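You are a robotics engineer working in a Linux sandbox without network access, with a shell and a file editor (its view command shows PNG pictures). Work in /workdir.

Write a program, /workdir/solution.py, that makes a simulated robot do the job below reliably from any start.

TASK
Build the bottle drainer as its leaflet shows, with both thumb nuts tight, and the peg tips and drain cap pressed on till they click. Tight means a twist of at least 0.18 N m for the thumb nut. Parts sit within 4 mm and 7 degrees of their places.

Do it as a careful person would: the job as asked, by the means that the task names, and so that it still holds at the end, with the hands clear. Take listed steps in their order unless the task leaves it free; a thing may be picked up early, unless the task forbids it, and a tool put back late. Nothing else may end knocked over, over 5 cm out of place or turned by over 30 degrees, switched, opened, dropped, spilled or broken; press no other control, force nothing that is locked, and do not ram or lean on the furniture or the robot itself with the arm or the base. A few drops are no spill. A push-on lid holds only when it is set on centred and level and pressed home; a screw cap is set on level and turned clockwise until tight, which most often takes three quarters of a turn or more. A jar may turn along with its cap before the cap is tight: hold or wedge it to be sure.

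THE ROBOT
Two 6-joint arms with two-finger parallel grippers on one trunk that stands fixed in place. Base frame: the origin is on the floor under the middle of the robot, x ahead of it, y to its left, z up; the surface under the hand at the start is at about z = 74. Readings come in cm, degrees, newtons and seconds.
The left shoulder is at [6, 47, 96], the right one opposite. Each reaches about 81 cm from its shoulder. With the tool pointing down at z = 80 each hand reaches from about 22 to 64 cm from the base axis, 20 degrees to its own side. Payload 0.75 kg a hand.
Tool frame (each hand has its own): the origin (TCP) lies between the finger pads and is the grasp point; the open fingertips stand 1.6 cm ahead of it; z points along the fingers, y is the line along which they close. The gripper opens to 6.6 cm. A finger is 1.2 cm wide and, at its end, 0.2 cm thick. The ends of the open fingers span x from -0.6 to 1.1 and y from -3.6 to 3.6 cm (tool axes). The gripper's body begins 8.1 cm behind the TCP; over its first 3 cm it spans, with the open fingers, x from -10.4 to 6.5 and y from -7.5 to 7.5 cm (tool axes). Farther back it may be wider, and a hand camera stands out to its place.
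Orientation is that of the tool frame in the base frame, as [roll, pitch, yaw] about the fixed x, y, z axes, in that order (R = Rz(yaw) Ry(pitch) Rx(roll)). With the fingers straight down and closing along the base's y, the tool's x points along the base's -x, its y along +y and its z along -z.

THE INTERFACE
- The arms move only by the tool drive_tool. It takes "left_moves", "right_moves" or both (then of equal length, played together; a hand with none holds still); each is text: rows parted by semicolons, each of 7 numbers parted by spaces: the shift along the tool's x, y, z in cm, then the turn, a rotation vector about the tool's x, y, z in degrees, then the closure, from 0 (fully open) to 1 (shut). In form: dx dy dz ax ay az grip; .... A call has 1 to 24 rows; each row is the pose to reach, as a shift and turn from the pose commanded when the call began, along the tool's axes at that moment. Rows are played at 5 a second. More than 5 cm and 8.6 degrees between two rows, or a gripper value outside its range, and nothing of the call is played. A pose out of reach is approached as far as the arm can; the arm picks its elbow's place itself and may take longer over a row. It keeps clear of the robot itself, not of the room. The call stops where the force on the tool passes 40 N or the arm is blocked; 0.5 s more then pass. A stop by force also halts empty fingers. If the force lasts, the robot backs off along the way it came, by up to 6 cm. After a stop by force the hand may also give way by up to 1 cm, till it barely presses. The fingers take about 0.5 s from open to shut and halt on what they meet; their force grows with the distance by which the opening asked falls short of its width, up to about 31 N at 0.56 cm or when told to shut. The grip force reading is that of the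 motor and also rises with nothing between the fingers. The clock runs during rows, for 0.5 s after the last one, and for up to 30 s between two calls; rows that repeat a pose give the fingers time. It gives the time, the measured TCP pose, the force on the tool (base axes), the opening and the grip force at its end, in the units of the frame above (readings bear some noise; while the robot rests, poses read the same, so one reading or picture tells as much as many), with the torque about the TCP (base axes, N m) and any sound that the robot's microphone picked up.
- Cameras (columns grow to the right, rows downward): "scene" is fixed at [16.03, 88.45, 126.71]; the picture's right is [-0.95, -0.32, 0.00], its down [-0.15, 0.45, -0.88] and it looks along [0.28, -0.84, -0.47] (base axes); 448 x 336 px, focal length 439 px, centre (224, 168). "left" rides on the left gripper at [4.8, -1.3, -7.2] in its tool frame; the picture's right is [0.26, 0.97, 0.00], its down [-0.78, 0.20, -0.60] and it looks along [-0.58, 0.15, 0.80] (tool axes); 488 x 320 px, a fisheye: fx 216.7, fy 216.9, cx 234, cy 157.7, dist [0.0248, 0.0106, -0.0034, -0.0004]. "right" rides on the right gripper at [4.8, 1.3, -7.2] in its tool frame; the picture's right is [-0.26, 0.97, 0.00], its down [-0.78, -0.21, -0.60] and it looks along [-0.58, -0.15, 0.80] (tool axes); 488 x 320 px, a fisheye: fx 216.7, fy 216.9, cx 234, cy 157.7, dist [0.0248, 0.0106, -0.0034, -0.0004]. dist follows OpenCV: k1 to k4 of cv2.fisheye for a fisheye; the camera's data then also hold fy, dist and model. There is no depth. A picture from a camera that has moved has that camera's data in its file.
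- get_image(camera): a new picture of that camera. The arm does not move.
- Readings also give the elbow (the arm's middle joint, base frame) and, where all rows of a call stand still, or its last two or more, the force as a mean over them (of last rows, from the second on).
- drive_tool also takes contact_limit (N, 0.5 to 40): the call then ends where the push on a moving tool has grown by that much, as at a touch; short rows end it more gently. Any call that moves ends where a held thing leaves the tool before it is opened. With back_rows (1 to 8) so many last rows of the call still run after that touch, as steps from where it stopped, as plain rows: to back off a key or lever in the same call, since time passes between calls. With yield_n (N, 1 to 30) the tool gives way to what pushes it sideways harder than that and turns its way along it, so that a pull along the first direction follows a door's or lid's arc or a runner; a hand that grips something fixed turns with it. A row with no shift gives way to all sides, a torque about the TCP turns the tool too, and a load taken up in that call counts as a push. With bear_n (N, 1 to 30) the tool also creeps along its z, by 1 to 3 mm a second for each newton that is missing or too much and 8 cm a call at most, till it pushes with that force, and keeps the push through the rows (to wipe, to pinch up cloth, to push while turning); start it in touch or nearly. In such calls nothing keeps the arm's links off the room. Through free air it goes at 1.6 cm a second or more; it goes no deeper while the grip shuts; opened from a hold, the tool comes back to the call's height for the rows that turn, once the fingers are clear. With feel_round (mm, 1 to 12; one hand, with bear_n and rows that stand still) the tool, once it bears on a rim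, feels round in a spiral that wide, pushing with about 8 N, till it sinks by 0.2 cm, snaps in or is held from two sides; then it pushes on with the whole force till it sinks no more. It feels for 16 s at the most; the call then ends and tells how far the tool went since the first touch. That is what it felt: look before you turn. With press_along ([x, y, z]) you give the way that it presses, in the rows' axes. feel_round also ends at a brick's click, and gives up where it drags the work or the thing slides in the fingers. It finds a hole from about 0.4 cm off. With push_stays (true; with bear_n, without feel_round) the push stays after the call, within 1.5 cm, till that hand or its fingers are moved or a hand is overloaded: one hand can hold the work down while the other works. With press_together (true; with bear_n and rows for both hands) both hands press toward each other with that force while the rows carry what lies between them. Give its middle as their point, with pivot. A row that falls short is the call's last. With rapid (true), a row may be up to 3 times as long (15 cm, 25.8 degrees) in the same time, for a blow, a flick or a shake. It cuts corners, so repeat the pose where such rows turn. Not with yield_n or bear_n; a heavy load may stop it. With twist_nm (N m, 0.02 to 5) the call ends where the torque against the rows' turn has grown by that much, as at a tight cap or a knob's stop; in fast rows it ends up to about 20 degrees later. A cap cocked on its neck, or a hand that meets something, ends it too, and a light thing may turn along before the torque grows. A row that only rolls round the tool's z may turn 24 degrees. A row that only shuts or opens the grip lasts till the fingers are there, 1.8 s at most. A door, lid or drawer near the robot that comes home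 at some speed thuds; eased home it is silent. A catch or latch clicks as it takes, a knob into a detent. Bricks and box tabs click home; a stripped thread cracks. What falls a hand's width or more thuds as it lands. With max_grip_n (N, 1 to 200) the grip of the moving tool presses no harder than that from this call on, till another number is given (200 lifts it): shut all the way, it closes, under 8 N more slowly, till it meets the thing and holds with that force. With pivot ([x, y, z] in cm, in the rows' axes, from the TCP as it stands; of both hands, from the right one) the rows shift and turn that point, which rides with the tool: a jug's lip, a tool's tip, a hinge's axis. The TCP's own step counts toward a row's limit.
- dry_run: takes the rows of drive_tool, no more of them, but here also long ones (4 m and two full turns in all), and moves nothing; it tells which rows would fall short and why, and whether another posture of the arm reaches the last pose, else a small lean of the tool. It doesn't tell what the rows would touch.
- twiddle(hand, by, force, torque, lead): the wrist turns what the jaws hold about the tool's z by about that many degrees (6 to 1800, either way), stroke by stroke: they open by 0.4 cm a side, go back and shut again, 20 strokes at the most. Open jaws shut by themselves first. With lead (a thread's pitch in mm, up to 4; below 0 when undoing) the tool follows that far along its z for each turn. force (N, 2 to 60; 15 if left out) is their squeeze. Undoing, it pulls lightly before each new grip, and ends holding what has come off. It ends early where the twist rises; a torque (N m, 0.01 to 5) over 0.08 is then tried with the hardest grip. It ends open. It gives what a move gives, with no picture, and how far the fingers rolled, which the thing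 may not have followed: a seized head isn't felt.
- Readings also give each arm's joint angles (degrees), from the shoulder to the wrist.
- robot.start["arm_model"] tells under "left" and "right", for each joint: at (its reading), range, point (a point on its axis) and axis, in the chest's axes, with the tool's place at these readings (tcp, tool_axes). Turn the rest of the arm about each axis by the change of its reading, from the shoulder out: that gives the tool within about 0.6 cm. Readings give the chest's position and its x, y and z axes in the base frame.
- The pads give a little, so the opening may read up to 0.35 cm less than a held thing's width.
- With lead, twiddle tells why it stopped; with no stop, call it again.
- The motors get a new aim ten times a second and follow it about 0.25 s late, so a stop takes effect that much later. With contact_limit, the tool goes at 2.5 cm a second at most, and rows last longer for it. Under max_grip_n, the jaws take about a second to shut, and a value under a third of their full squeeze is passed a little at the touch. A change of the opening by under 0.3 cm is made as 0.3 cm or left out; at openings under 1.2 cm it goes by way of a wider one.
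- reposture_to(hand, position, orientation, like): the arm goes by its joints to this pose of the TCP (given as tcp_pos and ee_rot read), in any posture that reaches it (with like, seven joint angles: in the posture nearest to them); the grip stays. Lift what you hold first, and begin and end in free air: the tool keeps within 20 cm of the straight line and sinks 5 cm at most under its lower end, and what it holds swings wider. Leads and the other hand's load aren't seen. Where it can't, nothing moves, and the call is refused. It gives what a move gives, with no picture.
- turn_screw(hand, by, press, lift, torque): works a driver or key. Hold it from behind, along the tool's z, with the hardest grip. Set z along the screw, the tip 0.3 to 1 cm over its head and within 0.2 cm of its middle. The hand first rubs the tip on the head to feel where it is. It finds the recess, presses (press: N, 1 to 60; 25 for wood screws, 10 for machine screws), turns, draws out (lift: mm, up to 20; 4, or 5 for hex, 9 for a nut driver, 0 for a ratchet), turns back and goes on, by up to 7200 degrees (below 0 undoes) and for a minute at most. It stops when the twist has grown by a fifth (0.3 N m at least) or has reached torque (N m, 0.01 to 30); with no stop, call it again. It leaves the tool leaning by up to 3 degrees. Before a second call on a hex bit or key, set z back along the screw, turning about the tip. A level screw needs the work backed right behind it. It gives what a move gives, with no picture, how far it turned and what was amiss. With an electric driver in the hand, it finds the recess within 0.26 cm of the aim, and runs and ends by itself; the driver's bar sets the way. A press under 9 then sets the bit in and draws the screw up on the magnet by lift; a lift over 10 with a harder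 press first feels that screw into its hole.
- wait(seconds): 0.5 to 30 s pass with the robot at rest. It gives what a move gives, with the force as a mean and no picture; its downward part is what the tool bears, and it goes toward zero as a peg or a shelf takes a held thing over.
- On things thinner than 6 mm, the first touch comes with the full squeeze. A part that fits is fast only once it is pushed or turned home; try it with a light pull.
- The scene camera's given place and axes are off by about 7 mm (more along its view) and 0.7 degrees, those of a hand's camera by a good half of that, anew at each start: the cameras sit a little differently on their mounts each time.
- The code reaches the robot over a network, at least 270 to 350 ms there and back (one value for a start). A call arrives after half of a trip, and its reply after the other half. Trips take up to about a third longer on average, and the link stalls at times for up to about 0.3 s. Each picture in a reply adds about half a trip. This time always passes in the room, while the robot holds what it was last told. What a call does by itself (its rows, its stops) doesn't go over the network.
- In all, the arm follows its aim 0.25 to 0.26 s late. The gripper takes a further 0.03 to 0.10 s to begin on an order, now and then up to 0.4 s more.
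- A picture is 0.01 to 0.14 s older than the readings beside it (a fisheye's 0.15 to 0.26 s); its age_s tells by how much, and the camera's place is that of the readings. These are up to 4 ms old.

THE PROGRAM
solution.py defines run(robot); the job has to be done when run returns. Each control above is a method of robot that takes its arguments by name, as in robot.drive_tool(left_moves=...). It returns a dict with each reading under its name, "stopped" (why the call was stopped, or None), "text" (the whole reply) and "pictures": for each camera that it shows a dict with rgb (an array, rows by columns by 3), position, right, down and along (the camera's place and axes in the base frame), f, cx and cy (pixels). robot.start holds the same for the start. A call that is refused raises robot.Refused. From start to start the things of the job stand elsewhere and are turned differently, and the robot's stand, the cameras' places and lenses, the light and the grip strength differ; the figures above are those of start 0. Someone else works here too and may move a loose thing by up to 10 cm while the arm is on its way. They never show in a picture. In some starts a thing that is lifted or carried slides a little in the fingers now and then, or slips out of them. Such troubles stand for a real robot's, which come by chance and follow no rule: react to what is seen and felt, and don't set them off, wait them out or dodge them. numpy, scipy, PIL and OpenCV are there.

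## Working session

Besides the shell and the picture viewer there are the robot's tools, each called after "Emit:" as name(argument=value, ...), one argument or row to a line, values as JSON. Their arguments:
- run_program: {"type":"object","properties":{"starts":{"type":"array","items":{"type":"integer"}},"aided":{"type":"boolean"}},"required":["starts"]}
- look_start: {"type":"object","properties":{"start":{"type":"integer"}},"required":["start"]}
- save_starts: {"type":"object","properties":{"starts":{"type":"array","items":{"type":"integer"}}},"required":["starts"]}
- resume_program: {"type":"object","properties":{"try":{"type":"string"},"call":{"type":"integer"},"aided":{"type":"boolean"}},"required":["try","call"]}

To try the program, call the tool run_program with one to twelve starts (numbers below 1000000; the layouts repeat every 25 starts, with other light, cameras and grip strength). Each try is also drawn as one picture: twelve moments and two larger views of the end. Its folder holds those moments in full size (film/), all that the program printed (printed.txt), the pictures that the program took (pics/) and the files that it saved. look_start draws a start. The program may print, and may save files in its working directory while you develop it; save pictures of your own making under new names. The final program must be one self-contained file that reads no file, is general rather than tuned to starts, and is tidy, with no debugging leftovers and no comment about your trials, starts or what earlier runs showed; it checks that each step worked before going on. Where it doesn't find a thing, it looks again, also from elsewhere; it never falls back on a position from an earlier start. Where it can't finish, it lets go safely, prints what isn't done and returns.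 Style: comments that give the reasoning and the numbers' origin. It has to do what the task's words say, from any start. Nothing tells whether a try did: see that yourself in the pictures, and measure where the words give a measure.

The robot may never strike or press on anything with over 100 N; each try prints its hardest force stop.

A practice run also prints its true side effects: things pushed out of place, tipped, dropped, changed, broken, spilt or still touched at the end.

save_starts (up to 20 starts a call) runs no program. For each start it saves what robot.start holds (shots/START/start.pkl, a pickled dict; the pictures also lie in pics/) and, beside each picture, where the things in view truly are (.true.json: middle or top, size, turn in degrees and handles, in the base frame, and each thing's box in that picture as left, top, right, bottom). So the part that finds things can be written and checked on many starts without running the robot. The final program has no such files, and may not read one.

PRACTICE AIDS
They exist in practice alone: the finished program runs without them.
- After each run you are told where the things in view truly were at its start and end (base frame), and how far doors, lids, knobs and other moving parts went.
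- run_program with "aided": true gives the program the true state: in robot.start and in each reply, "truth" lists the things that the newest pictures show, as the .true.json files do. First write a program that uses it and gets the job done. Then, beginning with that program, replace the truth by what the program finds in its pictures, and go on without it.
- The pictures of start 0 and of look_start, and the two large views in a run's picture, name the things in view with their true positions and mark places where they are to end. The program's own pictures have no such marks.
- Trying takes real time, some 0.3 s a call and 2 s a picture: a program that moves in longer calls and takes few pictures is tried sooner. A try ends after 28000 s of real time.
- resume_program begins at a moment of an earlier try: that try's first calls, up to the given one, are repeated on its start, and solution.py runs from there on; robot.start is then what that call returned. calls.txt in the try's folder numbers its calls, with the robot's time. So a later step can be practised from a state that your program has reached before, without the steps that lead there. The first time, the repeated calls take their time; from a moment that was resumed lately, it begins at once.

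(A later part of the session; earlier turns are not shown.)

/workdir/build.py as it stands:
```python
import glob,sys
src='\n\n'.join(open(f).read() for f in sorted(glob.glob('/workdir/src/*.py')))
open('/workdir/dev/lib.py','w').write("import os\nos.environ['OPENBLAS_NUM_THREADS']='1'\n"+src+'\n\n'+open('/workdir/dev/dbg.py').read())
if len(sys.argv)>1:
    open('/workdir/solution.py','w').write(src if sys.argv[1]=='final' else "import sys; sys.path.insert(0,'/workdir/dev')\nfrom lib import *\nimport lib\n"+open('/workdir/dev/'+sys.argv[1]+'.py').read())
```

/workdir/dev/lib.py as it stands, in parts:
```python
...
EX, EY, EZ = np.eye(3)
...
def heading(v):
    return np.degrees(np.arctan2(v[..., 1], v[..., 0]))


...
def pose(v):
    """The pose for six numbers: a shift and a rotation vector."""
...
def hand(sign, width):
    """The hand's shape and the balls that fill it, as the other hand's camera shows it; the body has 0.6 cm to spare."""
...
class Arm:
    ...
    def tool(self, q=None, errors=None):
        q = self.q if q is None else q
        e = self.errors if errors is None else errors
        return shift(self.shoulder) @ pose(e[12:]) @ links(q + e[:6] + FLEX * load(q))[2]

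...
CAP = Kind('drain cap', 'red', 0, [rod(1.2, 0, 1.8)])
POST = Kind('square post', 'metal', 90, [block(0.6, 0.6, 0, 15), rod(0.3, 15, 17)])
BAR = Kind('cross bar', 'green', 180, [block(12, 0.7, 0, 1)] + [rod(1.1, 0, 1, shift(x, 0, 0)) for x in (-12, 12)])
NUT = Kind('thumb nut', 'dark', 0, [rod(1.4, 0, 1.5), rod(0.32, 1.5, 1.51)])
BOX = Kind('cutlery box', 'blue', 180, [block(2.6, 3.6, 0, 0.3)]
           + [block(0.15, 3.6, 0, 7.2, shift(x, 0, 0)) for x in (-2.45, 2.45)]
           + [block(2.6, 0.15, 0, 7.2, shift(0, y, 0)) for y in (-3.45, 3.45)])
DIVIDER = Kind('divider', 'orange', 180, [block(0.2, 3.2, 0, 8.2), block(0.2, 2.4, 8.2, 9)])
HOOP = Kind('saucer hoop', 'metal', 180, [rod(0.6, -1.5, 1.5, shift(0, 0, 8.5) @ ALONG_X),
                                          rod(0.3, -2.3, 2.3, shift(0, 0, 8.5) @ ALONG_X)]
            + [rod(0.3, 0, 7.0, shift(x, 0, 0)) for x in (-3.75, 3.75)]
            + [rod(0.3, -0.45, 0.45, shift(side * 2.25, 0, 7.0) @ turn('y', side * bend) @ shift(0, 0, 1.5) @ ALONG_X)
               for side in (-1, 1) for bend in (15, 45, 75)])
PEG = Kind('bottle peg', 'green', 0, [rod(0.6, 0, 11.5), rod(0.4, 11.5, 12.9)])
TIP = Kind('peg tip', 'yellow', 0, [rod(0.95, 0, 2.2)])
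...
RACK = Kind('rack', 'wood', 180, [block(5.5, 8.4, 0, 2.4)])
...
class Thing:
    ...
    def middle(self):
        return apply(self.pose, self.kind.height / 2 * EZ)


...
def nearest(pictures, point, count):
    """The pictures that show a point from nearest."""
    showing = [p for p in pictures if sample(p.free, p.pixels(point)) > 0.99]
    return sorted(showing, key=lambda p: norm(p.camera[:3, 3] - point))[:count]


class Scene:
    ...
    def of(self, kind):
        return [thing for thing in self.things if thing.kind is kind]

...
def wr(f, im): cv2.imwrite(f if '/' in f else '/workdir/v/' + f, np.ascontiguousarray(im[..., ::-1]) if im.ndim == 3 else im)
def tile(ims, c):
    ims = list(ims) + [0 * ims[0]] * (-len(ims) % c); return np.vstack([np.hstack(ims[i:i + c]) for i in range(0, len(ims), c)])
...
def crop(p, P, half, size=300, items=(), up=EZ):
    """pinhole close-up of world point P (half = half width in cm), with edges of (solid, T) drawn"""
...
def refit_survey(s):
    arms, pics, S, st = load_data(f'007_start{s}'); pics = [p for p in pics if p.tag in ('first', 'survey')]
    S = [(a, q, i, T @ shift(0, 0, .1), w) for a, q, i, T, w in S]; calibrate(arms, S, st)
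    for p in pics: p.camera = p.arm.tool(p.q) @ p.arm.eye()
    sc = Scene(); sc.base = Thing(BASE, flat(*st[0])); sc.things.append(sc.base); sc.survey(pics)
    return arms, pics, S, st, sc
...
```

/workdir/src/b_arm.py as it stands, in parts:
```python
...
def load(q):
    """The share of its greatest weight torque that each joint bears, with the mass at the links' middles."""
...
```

```bash
cd /workdir && cat src/f_see.py src/g_scene.py dev/dbg.py dev/e1.py
```

```text
# ---------------------------------------------------------------- seeing parts

def ramp(x, low, high):
    return np.clip((x - low) / (high - low), 0, 1)


def likeness(rgb, colour):
    """How much pixels look like a colour, 0 to 1. The ramps lie between the parts' and their surroundings' tints."""
    top = rgb.max(-1) + np.float32(4)
    r, g, b = np.moveaxis(rgb / top[..., None], -1, 0)
    return {
        'yellow': lambda: ramp(np.minimum(r, g) - b, 0.31, 0.42) * ramp(g, 0.6, 0.7),
        'green': lambda: ramp(g - r, 0.02, 0.13) * ramp(g - b, 0.1, 0.2),
        'blue': lambda: ramp(b - r, 0.17, 0.28) * ramp(b - g, 0.03, 0.1),
        'orange': lambda: ramp(r - b, 0.56, 0.66) * ramp(r - g, 0.25, 0.33) * ramp(g - b, 0.1, 0.18),
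        'red': lambda: ramp(r - g, 0.38, 0.52) * ramp(g - b, 0.22, 0.14),
        'wood': lambda: ramp(r - b, 0.18, 0.3) * ramp(r - b, 0.68, 0.58) * ramp(r - g, 0.04, 0.12),
        'mat': lambda: ramp(r - b, 0.1, 0.02) * ramp(g - r, 0.25, 0.15),
        'dark': lambda: ramp(top, 150, 90) * ramp(np.minimum(np.minimum(r, g), b), 0.5, 0.65),
        'metal': lambda: ramp(np.minimum(np.minimum(r, g), b), 0.2, 0.35),
    }[colour]()


def edge_evidence(picture, kind, T, moves, cover, slip):
    """What a picture offers for each visible edge point of a thing at T.

    Gives the point's shift in pixels under each of the small moves and under a slip of the whole picture, the
    offsets and weights of the edges near it, and whether it lies on the outline.
    """
    seen = inv(picture.camera) @ T
    edges, outline = kind.solid.edges(inv(seen)[:3, 3], norm(apply(seen, kind.solid.frames[0, :3, 3])) / 70)
    keep = sample(picture.free, picture.project(apply(seen, edges[:, 0]))) > 0.99
    if cover is not None:
        keep &= ~cover.hides(apply(T, edges[:, 0] + 0.1 * edges[:, 2]), picture.camera[:3, 3])
    if keep.sum() < 6:
        return None
    edges, outline = edges[keep], outline[keep]
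    at, along, normal = project_edges(picture, seen, edges)
    J = np.c_[((picture.pixels(apply(moves @ T, edges[:, 0])) - at) * normal).sum(-1).T / 1e-3, slip * normal]
    image = cv2.GaussianBlur(picture.rgb.astype(np.float32), (0, 0), 0.5)
    slope, offsets = slopes(image, at, along, normal, min(2.5 * norm(J).max() + 1, 45))
    height, place = peaks(norm(slope), offsets)
    inside, outside = (at[:, None] + (place + k)[..., None] * normal[:, None] for k in (-1.3, 1.8))
    free = (sample(picture.free, inside) > 0.99) & (sample(picture.free, outside) > 0.99)
    inside, outside = sample(image, inside), sample(image, outside)
    own, beyond = likeness(inside, kind.colour), likeness(outside, kind.colour)
    fits = own * np.where(outline[:, None], 1 - (0.6 if kind.colour not in ('dark', 'metal') else 0) * beyond, beyond)
    weight = ramp(height / (norm(inside + outside) / 2 + 40), 0.012, 0.06) * fits * free
    best = np.argsort(-weight * np.exp(-0.5 * (place / (2 * norm(J)[:, None] + 1)) ** 2), axis=1)[:, :6]
    return J, np.take_along_axis(place, best, 1), np.take_along_axis(weight, best, 1), outline


DRAWS = np.random.default_rng(0).standard_normal((1200, 6))


def fit_thing(kind, T, pictures, sizes, pivot=None, cover=None, slip=1.0):
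    """Fit a thing's pose to its edges. It may be off T by sizes (3 shifts, 3 turns) in the frame pivot.

    Gives the pose, the share of its outline that was met, and the covariance left of the six numbers.
    """
    pivot = T if pivot is None else pivot
    sizes, riding = np.maximum(sizes, 1e-4), inv(pivot) @ T
    off, doubt, share = np.zeros(6), np.diag(sizes ** 2), 0
    for scale in (1, 0.4, 0.1):
        moves = pivot @ pose(off + 1e-3 * np.diag(sizes * scale)) @ inv(pivot @ pose(off))
        found = [e for p in pictures if (e := edge_evidence(p, kind, T, moves, cover, slip))]
        if not found:
            return T, 0, doubt
        J = np.concatenate([np.c_[e[0][:, :6], np.kron(np.eye(len(found))[k], e[0][:, 6:])]
                            for k, e in enumerate(found)])
        place, weight, outline = (np.concatenate([e[k] for e in found]) for k in (1, 2, 3))
        home = np.r_[-off / sizes / scale, np.zeros(J.shape[1] - 6)]
        stiff = 3 * np.r_[[scale ** 2] * 6, np.ones(J.shape[1] - 6)]  # neighbouring points err together

        def climb(x, spread):
            for spread in np.geomspace(spread, 0.8, 7):
                met = weight * np.exp(-0.5 * ((place - (J @ x)[:, None]) / spread) ** 2)
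                best = np.arange(len(J)), met.argmax(1)
                H = J.T @ (J * met[best][:, None]) / spread ** 2 + np.diag(stiff)
                x = np.linalg.solve(H, J.T @ (met[best] * place[best]) / spread ** 2 + stiff * home)
            return met[best].sum() - 0.5 * stiff @ (x - home) ** 2, x, met[best], H

        spread = np.clip(0.35 * np.median(norm(J)), 1.5, 5)
        starts = np.zeros((1, J.shape[1]))
        if scale > 0.2:  # try many poses on some of the points, and climb from the best of them
            some = slice(None, None, len(J) // 150 + 1)
            misses = np.float32(DRAWS @ J[some, :6].T)[..., None] - np.float32(place[some])
            met = (np.float32(weight[some]) / (1 + (misses / np.float32(spread)) ** 2)).max(-1).mean(-1)
            draws = DRAWS[np.argsort(0.002 * (DRAWS ** 2).sum(1) - met)[:7]]
            starts = np.r_[starts, np.pad(draws, ((0, 0), (0, J.shape[1] - 6)))]
        _, x, met, H = max((climb(start, spread) for start in starts), key=lambda result: result[0])
        off = off + x[:6] * sizes * scale
        T, share = pivot @ pose(off) @ riding, met[outline].sum() / max(outline.sum(), 12)
        doubt = 3 * inv(H)[:6, :6] * np.outer(sizes, sizes) * scale ** 2
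    return T, share, doubt


class PlanView:
    """What several pictures show at one height over a patch of the table, from above: rows x, columns y."""
    CELL = 0.3

    def __init__(self, pictures, middle, half, height):
        self.corner, self.height = np.asarray(middle[:2]) - half, height
        x, y = np.mgrid[0:2 * half[0]:self.CELL, 0:2 * half[1]:self.CELL] + self.corner[:, None, None]
        points = np.dstack([x, y, 0 * x + TABLE + height])
        self.rgb, self.seen = [], []
        for picture in pictures:
            pixels = picture.pixels(points)
            steep = unit(points - picture.camera[:3, 3])[..., 2] < -0.5
            self.rgb.append(sample(picture.rgb, pixels))
            self.seen.append((sample(picture.free, pixels) > 0.99) & steep)
        self.rgb, self.seen = np.array(self.rgb), np.array(self.seen)
        self.count = self.seen.sum(0)

    def votes(self, colour):
        """The share of the pictures that show the colour in each cell; 'dark' is taken against the surroundings."""
        if colour != 'dark':
            return np.float32((likeness(self.rgb, colour) * self.seen).sum(0) / (self.count + 0.3))
        # The arms' shadows wander from picture to picture, so the brighter views tell.
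        level = np.sort(np.where(self.seen, self.rgb.max(-1), 255), 0)
        level = np.take_along_axis(level, (self.count * 0.6).astype(int)[None], 0)[0].astype(np.uint8)
        return np.float32(ramp(level / (cv2.medianBlur(level, 25) + 1.0), 0.95, 0.6))

    def matches(self, colour, solid, yaws, count):
        """The best places, apart from each other, for a solid's section at this height: (score, pose)."""
        reach = int((norm(solid.frames[:, :2, 3]) + norm(solid.halves)).max() / self.CELL) + 5
        x, y = np.mgrid[-reach:reach + 1, -reach:reach + 1] * self.CELL
        votes, scores = np.pad(self.votes(colour), reach), []
        for yaw in yaws:
            gap = solid.distance(apply(turn('z', -yaw), np.dstack([x, y, 0 * x + self.height])), 2.0)
            inside, around = gap < 0.12, (gap > 0.4) & (gap < 1.3)
            template = np.float32(inside / inside.sum() - around / around.sum())
            scores.append(cv2.matchTemplate(votes, template, cv2.TM_CCORR))
        score, which = np.max(scores, 0), np.argmax(scores, 0)
        cells = np.argwhere((score == ndimage.maximum_filter(score, 11)) & (score > 0.1))
        found = [(score[i, j], flat(*(self.corner + self.CELL * np.array([i, j])), yaws[which[i, j]])) for i, j in cells]
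        return sorted(found, key=lambda match: -match[0])[:count]
# ---------------------------------------------------------------- the scene

class Thing:
    """A thing on the table; place is its pose on the base once it is fitted."""

    def __init__(self, kind, T, holder=None):
        self.kind, self.pose, self.holder, self.place = kind, T, holder, None

    def middle(self):
        return apply(self.pose, self.kind.height / 2 * EZ)


# For each kind that lies about loose: how many the leaflet lists, and the height at which it is looked for.
LOOSE = {BOX: (1, 6), DIVIDER: (1, 6), BAR: (1, 0.8), CAP: (1, 1.3), TIP: (4, 1.3), NUT: (2, 1.3)}
COUNTS = {PEG: 4, POST: 2, HOOP: 4, **{kind: count for kind, (count, _) in LOOSE.items()}}
SURE = 0.27  # the share of an outline that must be met: real parts give 0.35 to 0.9, chance 0.2 at most
FLAT_SIZES = np.array([0.4, 0.4, 0.03, 0, 0, 5])


def nearest(pictures, point, count):
    """The pictures that show a point from nearest."""
    showing = [p for p in pictures if sample(p.free, p.pixels(point)) > 0.99]
    return sorted(showing, key=lambda p: norm(p.camera[:3, 3] - point))[:count]


class Scene:
    """What stands where. The kit lies on a mat; whatever is beside or behind the mat is kept clear of as a whole."""

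    def __init__(self):
        self.base = self.mat = None
        self.things = []

    def of(self, kind):
        return [thing for thing in self.things if thing.kind is kind]

    def pieces(self, but=()):
        return [piece for thing in self.things if thing not in but and thing.pose is not None
                for piece in thing.kind.solid.at(thing.pose)]

    def room(self):
        """The table, the robot's trunk, and the space kept for other people's things."""
        pieces = [block(200, 200, 0, TABLE), block(15, 60, 0, 92)]
        if self.mat is None:  # until the survey is done, all is taken to be as tall as the posts
            return pieces + [block(200, 200, 0, TABLE + 19)]
        depth, width, _ = MAT.solid.halves[0]
        return pieces + [block(40, 30, 0, 10.5, self.mat @ shift(0, side * (width + 36), 0)) for side in (-1, 1)] + [
            block(20, 30, 0, 24, self.mat @ shift(depth + 11, -width - 35.5, 0)),  # a tap and a leaflet, far right
            block(40, 30, 0, 20, self.mat @ shift(0, -width - 52, 0)),
            block(10, 100, 0, 36, self.mat @ shift(depth + 3.5, 0, 0) @ turn('y', 15) @ shift(10, 0, 0))]  # our leaflet

    def move_base(self, T):
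        self.base.pose = T
        for thing in self.things:
            if thing.place is not None:
                thing.pose = T @ thing.place

    def is_free(self, kind, T):
        """Whether a thing at T would stand on or just by the mat, and not inside another."""
        middle = apply(T, min(kind.height / 2, 6) * EZ)
        in_base = (abs(apply(inv(self.base.pose), middle)[:2]) < RIM[2]).all()
        return ((abs(middle - self.mat[:3, 3])[:2] < MAT.solid.halves[0, :2] + (-2 if kind is RACK else 4.5)).all()
                and not in_base and Solid(self.pieces()).distance(middle) > 0.7)

    def gather(self, kind, guesses, pictures, sizes, count, holder=None):
        """Fit a kind at each guess, and keep the best fits until there are count of the kind."""
        cover = Solid(self.pieces())
        fits = [fit_thing(kind, T, nearest(pictures, apply(T, 0.7 * kind.height * EZ), 6), sizes, cover=cover)
                for T in guesses]
        for T, share, _ in sorted(fits, key=lambda fit: -fit[1]):
            if len(self.of(kind)) < count and share > SURE and self.is_free(kind, T):
                self.things.append(Thing(kind, T, holder))
                self.things[-1].share = share  # DEV

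    def survey(self, pictures):
        """Find in the pictures whatever is not yet known."""
        if self.mat is None:
            view = PlanView(pictures, self.base.pose[:2, 3] - (6, 0), (34, 54), 0)
            self.mat = view.matches('mat', MAT.solid, [0], 1)[0][1]
        views = lru_cache(lambda height: PlanView(pictures, self.mat[:3, 3], MAT.solid.halves[0, :2] + 7, height))

        def guesses(kind, height, count, solid=None):
            yaws = np.arange(0, kind.period or 1, 3 if kind is BAR else 6)
            found = views(height).matches(kind.colour, solid or kind.solid, yaws, 60)
            return [T for _, T in found if self.is_free(kind, T)][:count]

        if len(self.of(RACK)) < 2:
            self.gather(RACK, guesses(RACK, 2.3, 6), pictures, 2 * FLAT_SIZES, 2)
        if any(len(self.of(kind)) < COUNTS[kind] for kind in (PEG, POST, HOOP)):
            self.survey_racks(pictures, views(6))
        for kind, (count, height) in LOOSE.items():
            if len(self.of(kind)) >= count:
                continue
            if kind is DIVIDER:  # it leans a little in a slotted stand, half a cm over the table
                self.gather(kind, [T @ shift(0, 0, 0.5) for T in guesses(kind, height, 2)], pictures,
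                            FLAT_SIZES + (0, 0, 0, 0.5, 3, 0), count)
                for divider in self.of(kind):
                    divider.holder = Thing(STAND, flat(*divider.pose[:2, 3], heading(divider.pose[:3, 1]) - 90))
                    self.things.append(divider.holder)
            else:  # seen from many sides, the open box looks filled
                filled = Solid([block(2.6, 3.6, 0, 7.2)]) if kind is BOX else None
                self.gather(kind, guesses(kind, height, count + (8 if kind is NUT else 2), filled), pictures,
                            FLAT_SIZES * (2 if kind is BOX else 1), count)

    def survey_racks(self, pictures, view):
        """One rack holds pegs and posts in 2 x 3 holes 6 cm apart, the other hoops 4.2 cm apart that lean either way."""
        holes = shift(*grid((-3, 3), (-6, 0, 6)), 0.4)
        green = ndimage.maximum_filter(view.votes('green'), 5)
        for rack in self.of(RACK):
            votes = sample(green, ((rack.pose @ holes)[:, :2, 3] - view.corner)[:, ::-1] / view.CELL)
            if (votes > 0.4).sum() >= 2:
                order = rack.pose @ holes[np.argsort(-votes)]
                self.gather(PEG, order[:4], pictures, (0.2, 0.2, 0.03, 1.5, 1.5, 0), 4, rack)
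                self.gather(POST, order[4:], pictures, (0.15, 0.15, 0.03, 1.2, 1.2, 2), 2, rack)
            else:
                self.gather(HOOP, rack.pose @ shift(0, 4.2 * np.arange(-1.5, 2), 0.35), pictures,
                            (0.15, 0.2, 0.03, 7, 0.5, 1), 4, rack)
# dev-only logging, appended after the sources
import sys, os, time, pickle
np.set_printoptions(precision=2, suppress=True, linewidth=220)
cv2.setNumThreads(1)
class Spy:
    def __init__(s, robot):
        s._r = robot; s.start = robot.start; s.Refused = robot.Refused; s.n = 0; s.t = 0; s.truth = robot.start.get('truth'); s.calls = open('spy.pkl', 'wb')
    def __getattr__(s, name):
        f = getattr(s._r, name)
        def g(**kw):
            s.n += 1
            try: o = f(**kw)
            except s.Refused as e:
                say('REFUSED', name, e); raise
            s.t = o.get('t', s.t); s.truth = o.get('truth') or s.truth
            if name != 'get_image':
                extra = [l for l in o['text'].split('\n') if not l.startswith(('left_', 'right_', 'chest', 't:', 'stops so far')) and 'joints allow' not in l]
                if extra or o['stopped']: say('  !', name, o['stopped'], extra)
            pickle.dump((s.n, name, kw, {k: v for k, v in o.items() if k not in ('pictures', 'text')}), s.calls); s.calls.flush()
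            return o
        return g
SPY = None; OUT = None
def say(*a):
    if OUT is None: print(*a)
    else: print('[%d %.0fs c%.0f]' % (SPY.n, SPY.t, time.process_time()), *['%.2f' % x if isinstance(x, float) else x for x in a], file=OUT, flush=True)
def begin(robot):
    global SPY, OUT
    OUT = open('out.txt', 'w'); SPY = Spy(robot); return SPY, int(os.getcwd().split('start')[-1])
Arm.__getstate__ = lambda s: {k: v for k, v in s.__dict__.items() if k != 'robot'}
def wr(f, im): cv2.imwrite(f if '/' in f else '/workdir/v/' + f, np.ascontiguousarray(im[..., ::-1]) if im.ndim == 3 else im)
def tile(ims, c):
    ims = list(ims) + [0 * ims[0]] * (-len(ims) % c); return np.vstack([np.hstack(ims[i:i + c]) for i in range(0, len(ims), c)])
def load_data(run):
    arms, pics, S, st = pickle.load(open(f'/workdir/runs/{run}/data.pkl', 'rb'))
    for p in pics: p.camera = p.arm.tool(p.q) @ p.arm.eye(); p.free = free_pixels(p)
    return arms, pics, S, st
def gam(im, g=.7): return (255 * (im / 255.) ** g).astype(np.uint8)
def crop(p, P, half, size=300, items=(), up=EZ):
    """pinhole close-up of world point P (half = half width in cm), with edges of (solid, T) drawn"""
    e = p.camera[:3, 3]; z = unit(P - e); x = unit(np.cross(z, up)); y = np.cross(z, x); d = norm(P - e)
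    v, u = (np.mgrid[:size, :size] + .5) / size * 2 * half - half
    uv = p.pixels(P + u[..., None] * x + v[..., None] * y).astype(np.float32)
    im = gam(cv2.remap(p.rgb, uv, None, cv2.INTER_CUBIC))
    for solid, T in items:
        E, o = solid.edges(apply(inv(T), e), half / size * 16); W = apply(T, E[:, 0]) - e
        for w, oo in zip(W, o):
            c = (np.array([w @ x, w @ y]) / (w @ z) * d + half) / (2 * half) * size - .5
            if abs(c).max() < 2000: cv2.circle(im, tuple(np.int32(c * 16)), 12, (255, 0, 255) if oo else (0, 255, 255), -1, cv2.LINE_AA, 4)
    return im
def refit_survey(s):
    arms, pics, S, st = load_data(f'007_start{s}'); pics = [p for p in pics if p.tag in ('first', 'survey')]
    S = [(a, q, i, T @ shift(0, 0, .1), w) for a, q, i, T, w in S]; calibrate(arms, S, st)
    for p in pics: p.camera = p.arm.tool(p.q) @ p.arm.eye()
    sc = Scene(); sc.base = Thing(BASE, flat(*st[0])); sc.things.append(sc.base); sc.survey(pics)
    return arms, pics, S, st, sc
def _kind(n): return [k for k in globals().values() if isinstance(k, Kind) and k.name == n][0]
Kind.__reduce__ = lambda s: (_kind, (s.name,))
def attitude(tilt,az,roll): return turn('z',az)@turn('y',180-tilt)@turn('z',roll)
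GAZE=unit(np.array([-.27,0,1.]))
def look(a,P,tilt,roll,daz=0,z=98,d=None):
    P=np.array(P,float); az=heading(P-a.shoulder)+daz
    for t in np.arange(tilt,85,3):
        R=attitude(t,az,roll); g=apply(R,GAZE); c=apply(R,a.eye()[:3,3])
        dd=d or (z+c[2]-P[2])/max(-g[2],.2); q=a.solve(shift(P-c-dd*g)@R)
        if a.slack(q)>2 and a.tool(q)[0,3]>22: return q
def go(a,q):
    T0,T1=a.tool(),a.tool(q); n=int(abs(q-a.q).max()/6)+2
    path=np.linspace(a.q,q,n+1)[1:]; T=a.tool(path); low=min(T0[2,3],T1[2,3],98)
    for _ in range(5):
        T=a.tool(path); path[:,1]-=np.maximum(low-T[:,2,3],0)/norm(T[:,:2,3]-a.shoulder[:2])*57
    a.follow(list(path)+[q]*2)
def run(robot):
    robot,start=begin(robot); t0=time.time()
    arms=[Arm(robot,'left'),Arm(robot,'right')]; pics=[]; S=[]; stands=[]
    def home(a): return a.solve(shift(33,a.sign*50,106)@attitude(0,0,0))
    def snap(a,tag):
        p=Picture(a); p.tag=tag; p.truth=robot.truth; p.other=(arms[a is arms[0]].q,arms[a is arms[0]].width); pics.append(p); return p
    def mask(a):
        own=[p for p in pics if p.arm is a]; m=np.percentile(np.array([p.rgb.max(2) for p in own]),75,axis=0)>85
        for p in own: p.free=cv2.erode(m.astype(np.uint8),np.ones((9,9)),borderValue=0).astype(np.float32)
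    try:
        for a in arms: a.reposture(home(a))
        for a in arms:
            s=a.sign; new=[]
            for P,tilt,roll,z in [((56,4),0,0,106),((52,4+s*4),0,-s*70,102),((52,4+s*4),0,s*70,102)]:
                go(a,look(a,(*P,74),tilt,roll,z=z)); new.append(snap(a,'first'))
            mask(a)
            for p in new:
                T,sc,H=spot_base(p); say('spot',sc)
                if sc>.55:
                    S.append((a,p.q,0,T,sighting_weights(H))); B=p.camera@T; stands=stands or [np.r_[B[:2,3],heading(B[:3,0])]]
            calibrate(arms,S,stands); xb,yb=stands[0][:2]
            for P,tilt,roll,daz in [((-4,10),0,140,0),((-24,12),0,100,0),((-22,36),0,60,0),((0,34),0,90,0),((12,30),0,10,0),((12,8),0,20,0),((-5,8),30,0,35),((-12,4),0,0,0),((-26,14),0,0,0),((-20,36),10,0,0),((-4,30),20,-20,0),((6,32),0,-80,0),((-5,8),30,-30,-35),((-14,20),0,-90,0),((-4,10),0,-140,0),((10,6),0,-120,0)]:
                q=look(a,(xb+P[0],yb+s*P[1],74),tilt,s*roll,daz*s)
                if q is None: say('no view',P); continue
                go(a,q); p=snap(a,'survey'); mask(a); T0=inv(p.camera)@flat(*stands[0]); T,sc,H=fit_base(p,T0,(5,5,3,3,2,1.5,1,1,.8))
                say(P,'err',a.q-q,'fit',sc,six(T@inv(T0)))
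                if sc>.55: S.append((a,p.q,0,T,sighting_weights(H))); calibrate(arms,S,stands)
            go(a,home(a)); say(a.errors,stands)
        L,R=arms
        if start in (1,2):
            a,b=(R,L) if start==1 else (L,R)
            for cl in (0,.85):
                a.closure=cl
                for roll in (-150,-105,-60,-15,30,75,120,165)[::1 if cl==0 else -1]:
                    go(a,a.solve(shift(42,a.sign*8,92)@attitude(0,-a.sign*45,roll)))
                    if roll==-150 and cl==0:
                        q=look(b,(42,a.sign*8,97),72,0,d=27,daz=-b.sign*18); say(q); go(b,q)
                    snap(b,'grip')
            a.closure=0; go(b,home(b)); go(a,home(a))
        if start in (4,5,10):
            a=L; P=apply(flat(*stands[0]),(1.19,-5.99,3.0)); az=heading(P-a.shoulder)
            for t in range(0,60,3):
                T=shift(P)@attitude(t,az,0)
                if a.slack(a.solve(T))>2: break
            a.closure=.45; go(a,a.solve(shift(0,0,20)@T)); a.follow(a.line(shift(0,0,4)@T)); a.follow(a.line(T,.5)); say('at',t,six(a.tool()@inv(T))[3:],a.tool()[:3,3]-P,a.force); snap(a,'drag')
            a.closure=1; a.send([a.aim]*3); say('shut',a.width,a.force); snap(a,'drag')
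            for k in range(1,9):
                G=shift(-k,0,0)@T; a.follow(a.line(G,.4)); say('drag',a.tool()[:3,3]-G[:3,3],a.force,a.width)
            snap(a,'drag'); a.closure=.45; a.send([a.aim]*3); a.follow(a.line(shift(0,0,20)@G)); a.closure=0; a.send([a.aim]*3); snap(a,'drag')
    finally:
        for p in pics: p.free=None
        pickle.dump((arms,pics,S,stands),open('data.pkl','wb')); print('T %.0f %.0f cpu %.0f'%(t0%10000,time.time()-t0,time.process_time()))
```

View /workdir/start0/pics/000_scene.png

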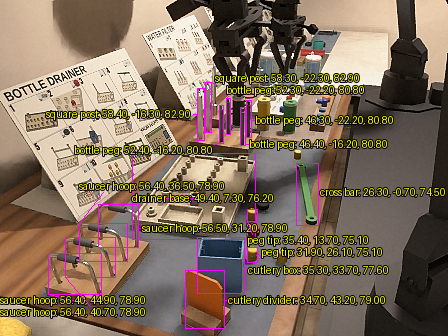

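```bash
cd /workdir && ls v | head -100; cat dev/e2.py; cat tt.py; ls runs/008_start0 runs/008_start0/film; python -c "
import json;d=json.load(open('shots/3/pics/000_scene.true.json'));print(json.dumps(d)[:2500])"
```

```text
0_left.png
0_right.png
0_scene.png
D.pkl
D2.pkl
R.pkl
RES.pkl
a.png
b.png
m.png
m1.png
m2.png
def attitude(tilt,az,roll): return turn('z',az)@turn('y',180-tilt)@turn('z',roll)
def run(robot):
    robot,start=begin(robot); t0=time.time(); rng=np.random.default_rng(0)
    arms=[Arm(robot,'left'),Arm(robot,'right')]; old,_,S,st=pickle.load(open(f'/workdir/runs/007_start{start}/data.pkl','rb')); D=[]
    for a,o in zip(arms,old): a.errors=o.errors; a.reposture(a.solve(shift(33,a.sign*50,106)@attitude(0,0,0)))
    L,R=arms
    def rec(a,tag,goal=None): D.append((tag,a.aim,a.q,a.way,goal,a.force,a.reply[a.side+'_wrist_torque']))
    def dry(a,Ts):
        txt='; '.join(' '.join('%.3f'%x for x in [*r,a.closure]) for r in six(inv(links(a.aim)[2])@links(a.solve(np.array(Ts)))[2]))
        return robot._r.dry_run(**{a.side+'_moves':txt})
    try:
        if start==0:
            a=L; q0=a.solve(shift(44,10,95)@attitude(20,-40,10)); a.reposture(q0); a.send([q0-2.5,q0-1,q0,q0])
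            for rep in range(2):
                for d in np.r_[np.arange(0,2,.06)]: a.send([q0+d]); rec(a,'up')
                a.send([q0+2-2*FRICTION]*2)
                for d in np.r_[np.arange(2,0,-.06)]: a.send([q0+d-2*FRICTION]); rec(a,'down')
                a.send([q0]*2)
        if start in (1,3):
            a=arms[start==3]
            for k in range(36):
                while True:
                    P=np.r_[rng.uniform(32,58),a.sign*rng.uniform(-5,35),rng.uniform(94,98)]; T=shift(P)@attitude(rng.uniform(0,45),heading(P-a.shoulder)+rng.uniform(-40,40),rng.uniform(-60,60))
                    if a.slack(a.solve(T))>1 and a.slack(a.solve(shift(0,0,4)@T))>1: break
                q=a.solve(shift(0,0,4)@T); a.follow(list(np.linspace(a.q,q,10)[1:])+[q]); rec(a,'fast',q)
                step=[.15,.3,.6][k%3]; a.follow(a.line(T,step,shift(0,0,4)@T)); rec(a,'s%g'%step,a.solve(T)); a.send([a.aim]*2); rec(a,'h%g'%step,a.solve(T))
        if start in (4,6):
            a=R; a.closure=1
            for P,tilt in ([((40,-12),0),((42,-10),35),((43,16),50)] if start==4 else [((30,-12),0),((32,-5),35),((32,0),15)]):
                P=np.r_[P,74]; T=shift(P)@attitude(tilt,heading(P-a.shoulder),0)@shift(0,0,-1.6)
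                if a.slack(a.solve(T))<0: continue
                a.reposture(a.solve(shift(0,0,22)@T)); a.follow(a.line(shift(0,0,1.5)@T))
                for z in np.r_[np.arange(1.2,-1,-.2),np.arange(-1,-5.1,-.5),np.arange(-4.5,-1,.5),np.arange(-1,1.3,.2)]:
                    q=a.solve(shift(0,0,z)@T); qs=a.q; a.q=getattr(a,'last',a.q); ok=a.follow([q,q,q]); a.last=q; rec(a,'touch',q); say(tilt,'z %.1f'%z,apply(a.tool(),1.6*EZ)-P,a.force,a.reply['right_wrist_torque'],q-a.q)
                    if not ok: break
                del a.last; a.follow(a.line(shift(0,0,22)@T))
        if start==2:
            a=R
            for y,z,roll in [(-10,80,0),(-10,80,160),(-10,80,90),(0,95,160),(-25,78,160),(-25,95,160)]:
                T=shift(40,y,z+ (0 if z>90 else 0))@attitude(0,0,roll)
                if a.slack(a.solve(T))<0: T=shift(40,y,z)@attitude(0,0,-roll)
                a.reposture(a.solve(shift(-4,0,100-z)@T)); o=dry(a,[shift(-4-k,0,0)@T for k in range(23)]); say(y,z,roll,'x=36-row+1',o['text'][:400])
            say(o.keys())
            for a in arms: a.closure=.8; a.reposture(a.solve(shift(33,a.sign*50,106)@attitude(0,0,0))); a.send([a.aim]*3)
            for tilt,dz,roll in [(45,3,0),(60,4,0),(45,0,0),(30,5,0),(50,3,160)]:
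                TL=shift(38,0,100)@attitude(tilt,-90,roll); TR=shift(38,0,100-dz)@attitude(tilt,90,-roll); say(L.solve(TL),R.solve(TR))
                R.reposture(R.solve(shift(0,-16,0)@TR)); L.reposture(L.solve(TL)); o=dry(R,[shift(0,-15+k,0)@TR for k in range(22)]); say(tilt,dz,roll,'y=row-16',o['text'][:400])
    finally:
        pickle.dump(D,open('D.pkl','wb')); print('T %.0f cpu %.0f'%(time.time()-t0,time.process_time()))
import json,pickle,sys
def truth(s):
    out=[]
    for c in ['scene','left','right']:
        for t in json.load(open(f'shots/{s}/pics/000_{c}.true.json'))['things']:
            if not any(o['name']==t['name'] and o['centre']==t['centre'] for o in out): out.append(t)
    return out
if __name__=='__main__':
  names={}
  for s in range(25):
    T=truth(s)
    d={}
    for t in T:
        d.setdefault(t['name'],[]).append(t); names.setdefault(t['name'],set()).add(tuple(t['size']))
    f=lambda t:'(%.0f,%.0f|%.0f)'%(t['centre'][0],t['centre'][1],t['yaw'])
    print(s,'z',d['drainer base'][0]['foot_top_z'][0],' '.join(n.split()[-1]+':'+''.join(f(t) for t in (v if n not in('saucer hoop','bottle peg') else v[:1])) for n,v in sorted(d.items())))
  print(names)
  print(set(k for s in range(25) for t in truth(s) for k in t))
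runs/008_start0:
D.pkl
calls.txt
film
film.png
out.txt
pics
printed.txt
solution.py
spy.pkl

runs/008_start0/film:
00_0s.png
01_12s.png
02_27s.png
03_38s.png
04_53s.png
05_64s.png
06_80s.png
07_90s.png
08_107s.png
09_119s.png
10_140s.png
11_154s.png
{"time_s": 0.0, "things": [{"name": "drainer base", "centre": [63.2, -6.3, 76.2], "size": [32.0, 20.0, 4.4], "yaw": -85.0, "tilt": 0, "foot_top_z": [74.0, 78.4], "box": [233, 162, 383, 244]}, {"name": "saucer hoop", "centre": [61.8, 28.2, 78.9], "size": [8.3, 1.2, 9.1], "yaw": 19.0, "tilt": 9, "foot_top_z": [74.3, 83.5], "box": [221, 127, 241, 155]}, {"name": "bottle peg", "centre": [47.7, -31.6, 80.8], "size": [1.2, 1.2, 12.9], "yaw": -78.0, "tilt": 0, "foot_top_z": [74.4, 87.3], "box": [317, 215, 329, 269]}, {"name": "saucer hoop", "centre": [63.2, 24.3, 78.9], "size": [8.3, 1.2, 9.1], "yaw": 19.0, "tilt": 9, "foot_top_z": [74.3, 83.5], "box": [231, 130, 251, 159]}, {"name": "bottle peg", "centre": [49.0, -37.5, 80.8], "size": [1.2, 1.2, 12.9], "yaw": -78.0, "tilt": 0, "foot_top_z": [74.4, 87.3], "box": [345, 229, 359, 285]}, {"name": "saucer hoop", "centre": [64.5, 20.3, 78.9], "size": [8.3, 1.2, 9.1], "yaw": 19.0, "tilt": 9, "foot_top_z": [74.3, 83.5], "box": [242, 133, 262, 163]}, {"name": "bottle peg", "centre": [53.6, -30.3, 80.8], "size": [1.2, 1.2, 12.9], "yaw": -78.0, "tilt": 0, "foot_top_z": [74.4, 87.3], "box": [337, 204, 349, 256]}, {"name": "saucer hoop", "centre": [66.3, 15.3, 78.9], "size": [8.3, 1.2, 9.1], "yaw": 19.0, "tilt": 9, "foot_top_z": [74.3, 83.5], "box": [255, 138, 276, 166]}, {"name": "bottle peg", "centre": [54.9, -36.2, 80.8], "size": [1.2, 1.2, 12.9], "yaw": -78.0, "tilt": 0, "foot_top_z": [74.4, 87.3], "box": [365, 217, 379, 271]}, {"name": "square post", "centre": [59.4, -29.1, 82.9], "size":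 [1.2, 1.2, 17.0], "yaw": -78.0, "tilt": 0, "foot_top_z": [74.4, 91.4], "box": [356, 175, 372, 244]}, {"name": "square post", "centre": [60.7, -34.9, 82.9], "size": [1.2, 1.2, 17.0], "yaw": -78.0, "tilt": 0, "foot_top_z": [74.4, 91.4], "box": [382, 185, 402, 258]}, {"name": "cross bar", "centre": [37.0, 2.1, 74.5], "size": [26.2, 2.2, 1.0], "yaw": -84.0, "tilt": 0, "foot_top_z": [74.0, 75.0], "box": [164, 188, 225, 238]}, {"name": "cutlery box", "centre": [46.8, 17.3, 77.6], "size": [5.2, 7.2, 7.2], "yaw": 36.0, "tilt": 0, "foot_top_z": [74.0, 81.2], "box": [185, 151, 218, 186]}, {"name": "cutlery divider", "centre": [44.1, 26.7, 79.0], "size": [0.4, 6.4, 9.0], "yaw": -90.0, "tilt": 3, "foot_top_z": [74.5, 83.5], "box": [168, 137, 190, 170]}, {"name": "peg tip", "centre": [38.1, 19.0, 75.1], "size": [1.9, 1.9, 2.2], "yaw": -118.0, "tilt": 0, "foot_top_z": [74.0, 76.2], "box": [167, 176, 174, 185]}, {"name": "peg tip", "centre": [37.2, -
```

```bash
cd /workdir && python tt.py | head -25 | sed 's/ z 74.0//' | cut -c1-330
```

```text
0 peg:(46,-16|-90) bar:(26,-1|105) box:(35,34|103) divider:(35,43|-104) base:(49,7|95) tip:(32,26|131)(35,14|157) hoop:(56,45|0) post:(58,-16|-90)(58,-22|-90)
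1 peg:(51,-14|-85) bar:(34,14|-97) box:(32,36|-57) divider:(42,30|-114) base:(57,7|-88) tip:(34,-5|95)(49,29|-131) hoop:(61,41|-1) post:(63,-13|-85)(63,-19|-85)
2 peg:(48,-14|-88) bar:(37,13|-89) box:(47,33|175) divider:(49,42|-112) base:(59,8|-90) tip:(44,19|126)(44,5|-43) hoop:(64,42|24) post:(60,-14|-88)(60,-20|-88)
3 peg:(48,-32|-78) bar:(37,2|-84) box:(47,17|36) divider:(44,27|-90) base:(63,-6|-85) tip:(38,19|-118)(37,-23|60) hoop:(62,28|19) post:(59,-29|-78)(61,-35|-78)
4 peg:(52,-17|-94) bar:(35,0|-93) box:(42,28|-88) divider:(49,36|-72) base:(59,6|-91) tip:(34,29|-90)(51,29|-34) hoop:(61,39|5) post:(64,-18|-94)(63,-24|-94)
5 peg:(54,-18|-114) bar:(32,4|-90) box:(33,37|53) divider:(44,31|-105) base:(58,5|-95) tip:(44,17|4)(40,21|162) hoop:(56,40|-4) post:(65,-23|-114)(63,-28|-114)
6 peg:(44,-10|-88) bar:(25,10|-86) box:(38,37|-71) divider:(39,48|-107) base:(49,14|-88) tip:(27,48|-139)(29,39|0) hoop:(58,50|3) post:(56,-10|-88)(56,-16|-88)
7 peg:(55,-22|-86) bar:(34,9|-88) box:(33,32|-108) divider:(44,31|-88) base:(50,3|-97) tip:(28,15|99)(29,22|-68) hoop:(55,40|1) post:(67,-21|-86)(67,-27|-86)
8 peg:(53,-19|-107) bar:(30,9|-91) box:(40,27|-86) divider:(38,39|-97) base:(58,4|98) tip:(40,20|140)(40,-5|-163) hoop:(57,40|-1) post:(64,-22|-107)(63,-28|-107)
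9 peg:(44,-23|-110) bar:(28,-6|99) box:(39,23|-39) divider:(44,33|-72) base:(48,-1|-89) tip:(32,12|-8)(30,21|-169) hoop:(58,35|-2) post:(55,-28|-110)(53,-33|-110)
10 peg:(54,-22|-85) bar:(32,4|-90) box:(38,13|180) divider:(35,25|-86) base:(56,4|-86) tip:(38,38|39)(47,25|-141) hoop:(62,40|-5) post:(66,-21|-85)(67,-27|-85)
11 peg:(46,-9|-106) bar:(25,7|92) box:(33,34|-151) divider:(38,44|-124) base:(52,13|-85) tip:(30,12|-135)(36,1|154) hoop:(55,48|-4) post:(58,-12|-106)(56,-18|-106)
12 peg:(55,-16|-64) bar:(37,16|-98) box:(41,38|-18) divider:(42,48|-79) base:(59,14|-92) tip:(49,39|-172)(45,22|-135) hoop:(62,48|13) post:(66,-10|-64)(68,-16|-64)
13 peg:(43,-18|-77) bar:(29,8|-91) box:(34,28|66) divider:(38,38|-68) base:(52,8|-90) tip:(26,27|110)(30,38|174) hoop:(52,45|2) post:(55,-15|-77)(56,-21|-77)
14 peg:(48,-18|-90) bar:(30,5|-88) box:(36,24|-170) divider:(42,34|-61) base:(55,2|-91) tip:(43,23|177)(69,16|102) hoop:(61,39|-9) post:(60,-18|-90)(60,-24|-90)
15 peg:(52,-21|-93) bar:(27,4|-96) box:(30,22|86) divider:(42,30|-106) base:(48,4|-90) tip:(37,38|-10)(41,-19|56) hoop:(58,40|2) post:(64,-22|-93)(64,-28|-93)
16 peg:(55,-7|-104) bar:(30,8|80) box:(36,31|178) divider:(32,41|-96) base:(54,15|-90) tip:(38,13|-112)(39,7|-71) hoop:(57,48|2) post:(66,-10|-104)(65,-16|-104)
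17 peg:(54,-9|-98) bar:(32,14|-89) box:(46,38|-151) divider:(33,35|-125) base:(54,14|-93) tip:(71,42|163)(36,4|79) hoop:(58,47|-4) post:(66,-10|-98)(65,-16|-98)
18 peg:(50,-17|-90) bar:(34,6|86) box:(39,27|138) divider:(46,38|-76) base:(54,4|-90) tip:(30,22|-75)(69,14|178) hoop:(59,37|2) post:(62,-17|-90)(62,-23|-90)
19 peg:(48,-12|-68) bar:(36,11|-96) box:(44,37|-88) divider:(36,45|-107) base:(55,15|-87) tip:(44,49|-72)(70,27|0) hoop:(58,49|5) post:(60,-8|-68)(62,-13|-68)
20 peg:(50,-12|-99) bar:(38,10|-90) box:(51,32|-84) divider:(52,44|-79) base:(62,10|-94) tip:(37,-6|-142)(50,38|171) hoop:(62,45|5) post:(62,-14|-99)(61,-19|-99)
21 peg:(56,-34|-84) bar:(35,-2|97) box:(43,15|-157) divider:(51,28|-88) base:(62,-7|-95) tip:(52,19|155)(38,26|106) hoop:(63,28|15) post:(68,-32|-84)(68,-38|-84)
22 peg:(47,-14|-80) bar:(29,7|-113) box:(32,28|-96) divider:(30,42|-91) base:(48,10|-90) tip:(40,38|119)(42,32|52) hoop:(53,43|-2) post:(59,-12|-80)(60,-18|-80)
23 peg:(48,-28|-92) bar:(34,-3|-98) box:(33,24|23) divider:(42,21|-80) base:(54,-6|-90) tip:(66,11|89)(41,14|162) hoop:(54,28|-3) post:(60,-29|-92)(60,-35|-92)
24 peg:(39,-10|-104) bar:(25,22|92) box:(39,35|-77) divider:(37,49|-85) base:(51,13|-88) tip:(39,42|-65)(28,41|-35) hoop:(58,48|-12) post:(51,-13|-104)(50,-18|-104)
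```

```bash
cd /workdir && python build.py && cat > t1.py <<'E'
import sys; sys.path.insert(0,'dev')
from lib import *
for s in range(12):
    arms,pics,S,st=pickle.load(open(f'runs/007_start{s}/data.pkl','rb'))
    last={}
    for i,p in enumerate(pics):
        for t in (p.truth or []):
            if t['name'] in ('cutlery box','cross bar','cutlery divider','drainer base'):
                c=np.r_[t['centre'],t['yaw']]
                if t['name'] in last and abs(c-last[t['name']])[:3].max()>.25: print(s,i,p.tag,t['name'],last[t['name']],c,p.arm.side,p.arm.tool(p.q)[:3,3])
                last[t['name']]=c
print(len(hand(1,3.0)[1]), np.unique(hand(1,3.0)[1][:,3].round(2),return_counts=True))
for k in (POST,PEG,HOOP,BOX,DIVIDER,BAR,NUT,TIP,CAP): print(k.name,len(k.balls))
E
python t1.py
```

```text
4 40 drag drainer base [ 58.5   5.8  76.2 -91. ] [ 51.9   7.   76.2 -88. ] left [46.42  6.1  77.35]
5 40 drag drainer base [ 58.4   5.4  76.2 -95. ] [ 51.8   6.7  76.2 -90. ] left [45.88  5.16 77.57]
10 40 drag drainer base [ 55.8   3.7  76.2 -86. ] [ 49.5   4.4  76.2 -89. ] left [43.3   3.56 77.22]
10 40 drag cutlery box [ 38.3  12.9  77.6 180. ] [  36.8   12.9   77.6 -179. ] left [43.3   3.56 77.22]
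68 (array([0.28, 0.6 , 0.9 , 1.2 , 1.35, 1.5 , 2.  , 2.75, 4.  ]), array([24,  6,  6,  6,  6,  2, 10,  6,  2]))
square post 19
bottle peg 14
saucer hoop 33
cutlery box 351
divider 94
cross bar 80
thumb nut 5
peg tip 1
drain cap 4
```

```bash
cd /workdir && cat > t1.py <<'E'
import sys; sys.path.insert(0,'dev')
from lib import *
ims=[]
for s,kind,half in ((7,RACK,14),(9,BOX,8)):
    arms,pics,S,st,sc=refit_survey(s)
    th=min(sc.of(kind),key=lambda t:t.pose[1,3]); P=th.middle()
    print([(t.kind.name,t.pose[:2,3].round(1),round(float(heading(t.pose[:3,0]))),round(t.share,2)) for t in sc.things if t.kind in (RACK,PEG,POST,BOX)])
    for p in nearest(pics,P,4): ims.append(crop(p,P,half,330,[(t.kind.solid,t.pose) for t in sc.things if t.kind in (kind,POST)],up=EX))
wr('a.png',tile(ims,4))
E
python t1.py
```

```text
[('rack', array([55. , 33.7]), 1, np.float64(0.55)), ('rack', array([ 57.9, -21.6]), 4, np.float64(0.4)), ('bottle peg', array([ 54.9, -21.8]), 4, np.float64(0.57)), ('bottle peg', array([ 61. , -21.4]), 4, np.float64(0.51)), ('bottle peg', array([ 61.3, -27.3]), 4, np.float64(0.51)), ('bottle peg', array([ 55.3, -27.7]), 4, np.float64(0.44)), ('square post', array([ 54.3, -15.9]), 5, np.float64(0.29)), ('square post', array([ 60.6, -15.4]), 5, np.float64(0.28)), ('cutlery box', array([33.6, 32.2]), 72, np.float64(0.49))]
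[('rack', array([ 47.9, -27.9]), 70, np.float64(0.62)), ('rack', array([57.5, 29.4]), -2, np.float64(0.45)), ('bottle peg', array([ 48.9, -25. ]), 70, np.float64(0.68)), ('bottle peg', array([ 43.3, -23.1]), 70, np.float64(0.52)), ('bottle peg', array([ 41.3, -28.7]), 70, np.float64(0.52)), ('bottle peg', array([ 46.9, -30.8]), 70, np.float64(0.43)), ('square post', array([ 52.6, -32.7]), 71, np.float64(0.83)), ('square post', array([ 54.6, -27.1]), 71, np.float64(0.78)), ('cutlery box', array([38.9, 24.4]), 52, np.float64(0.33))]
```

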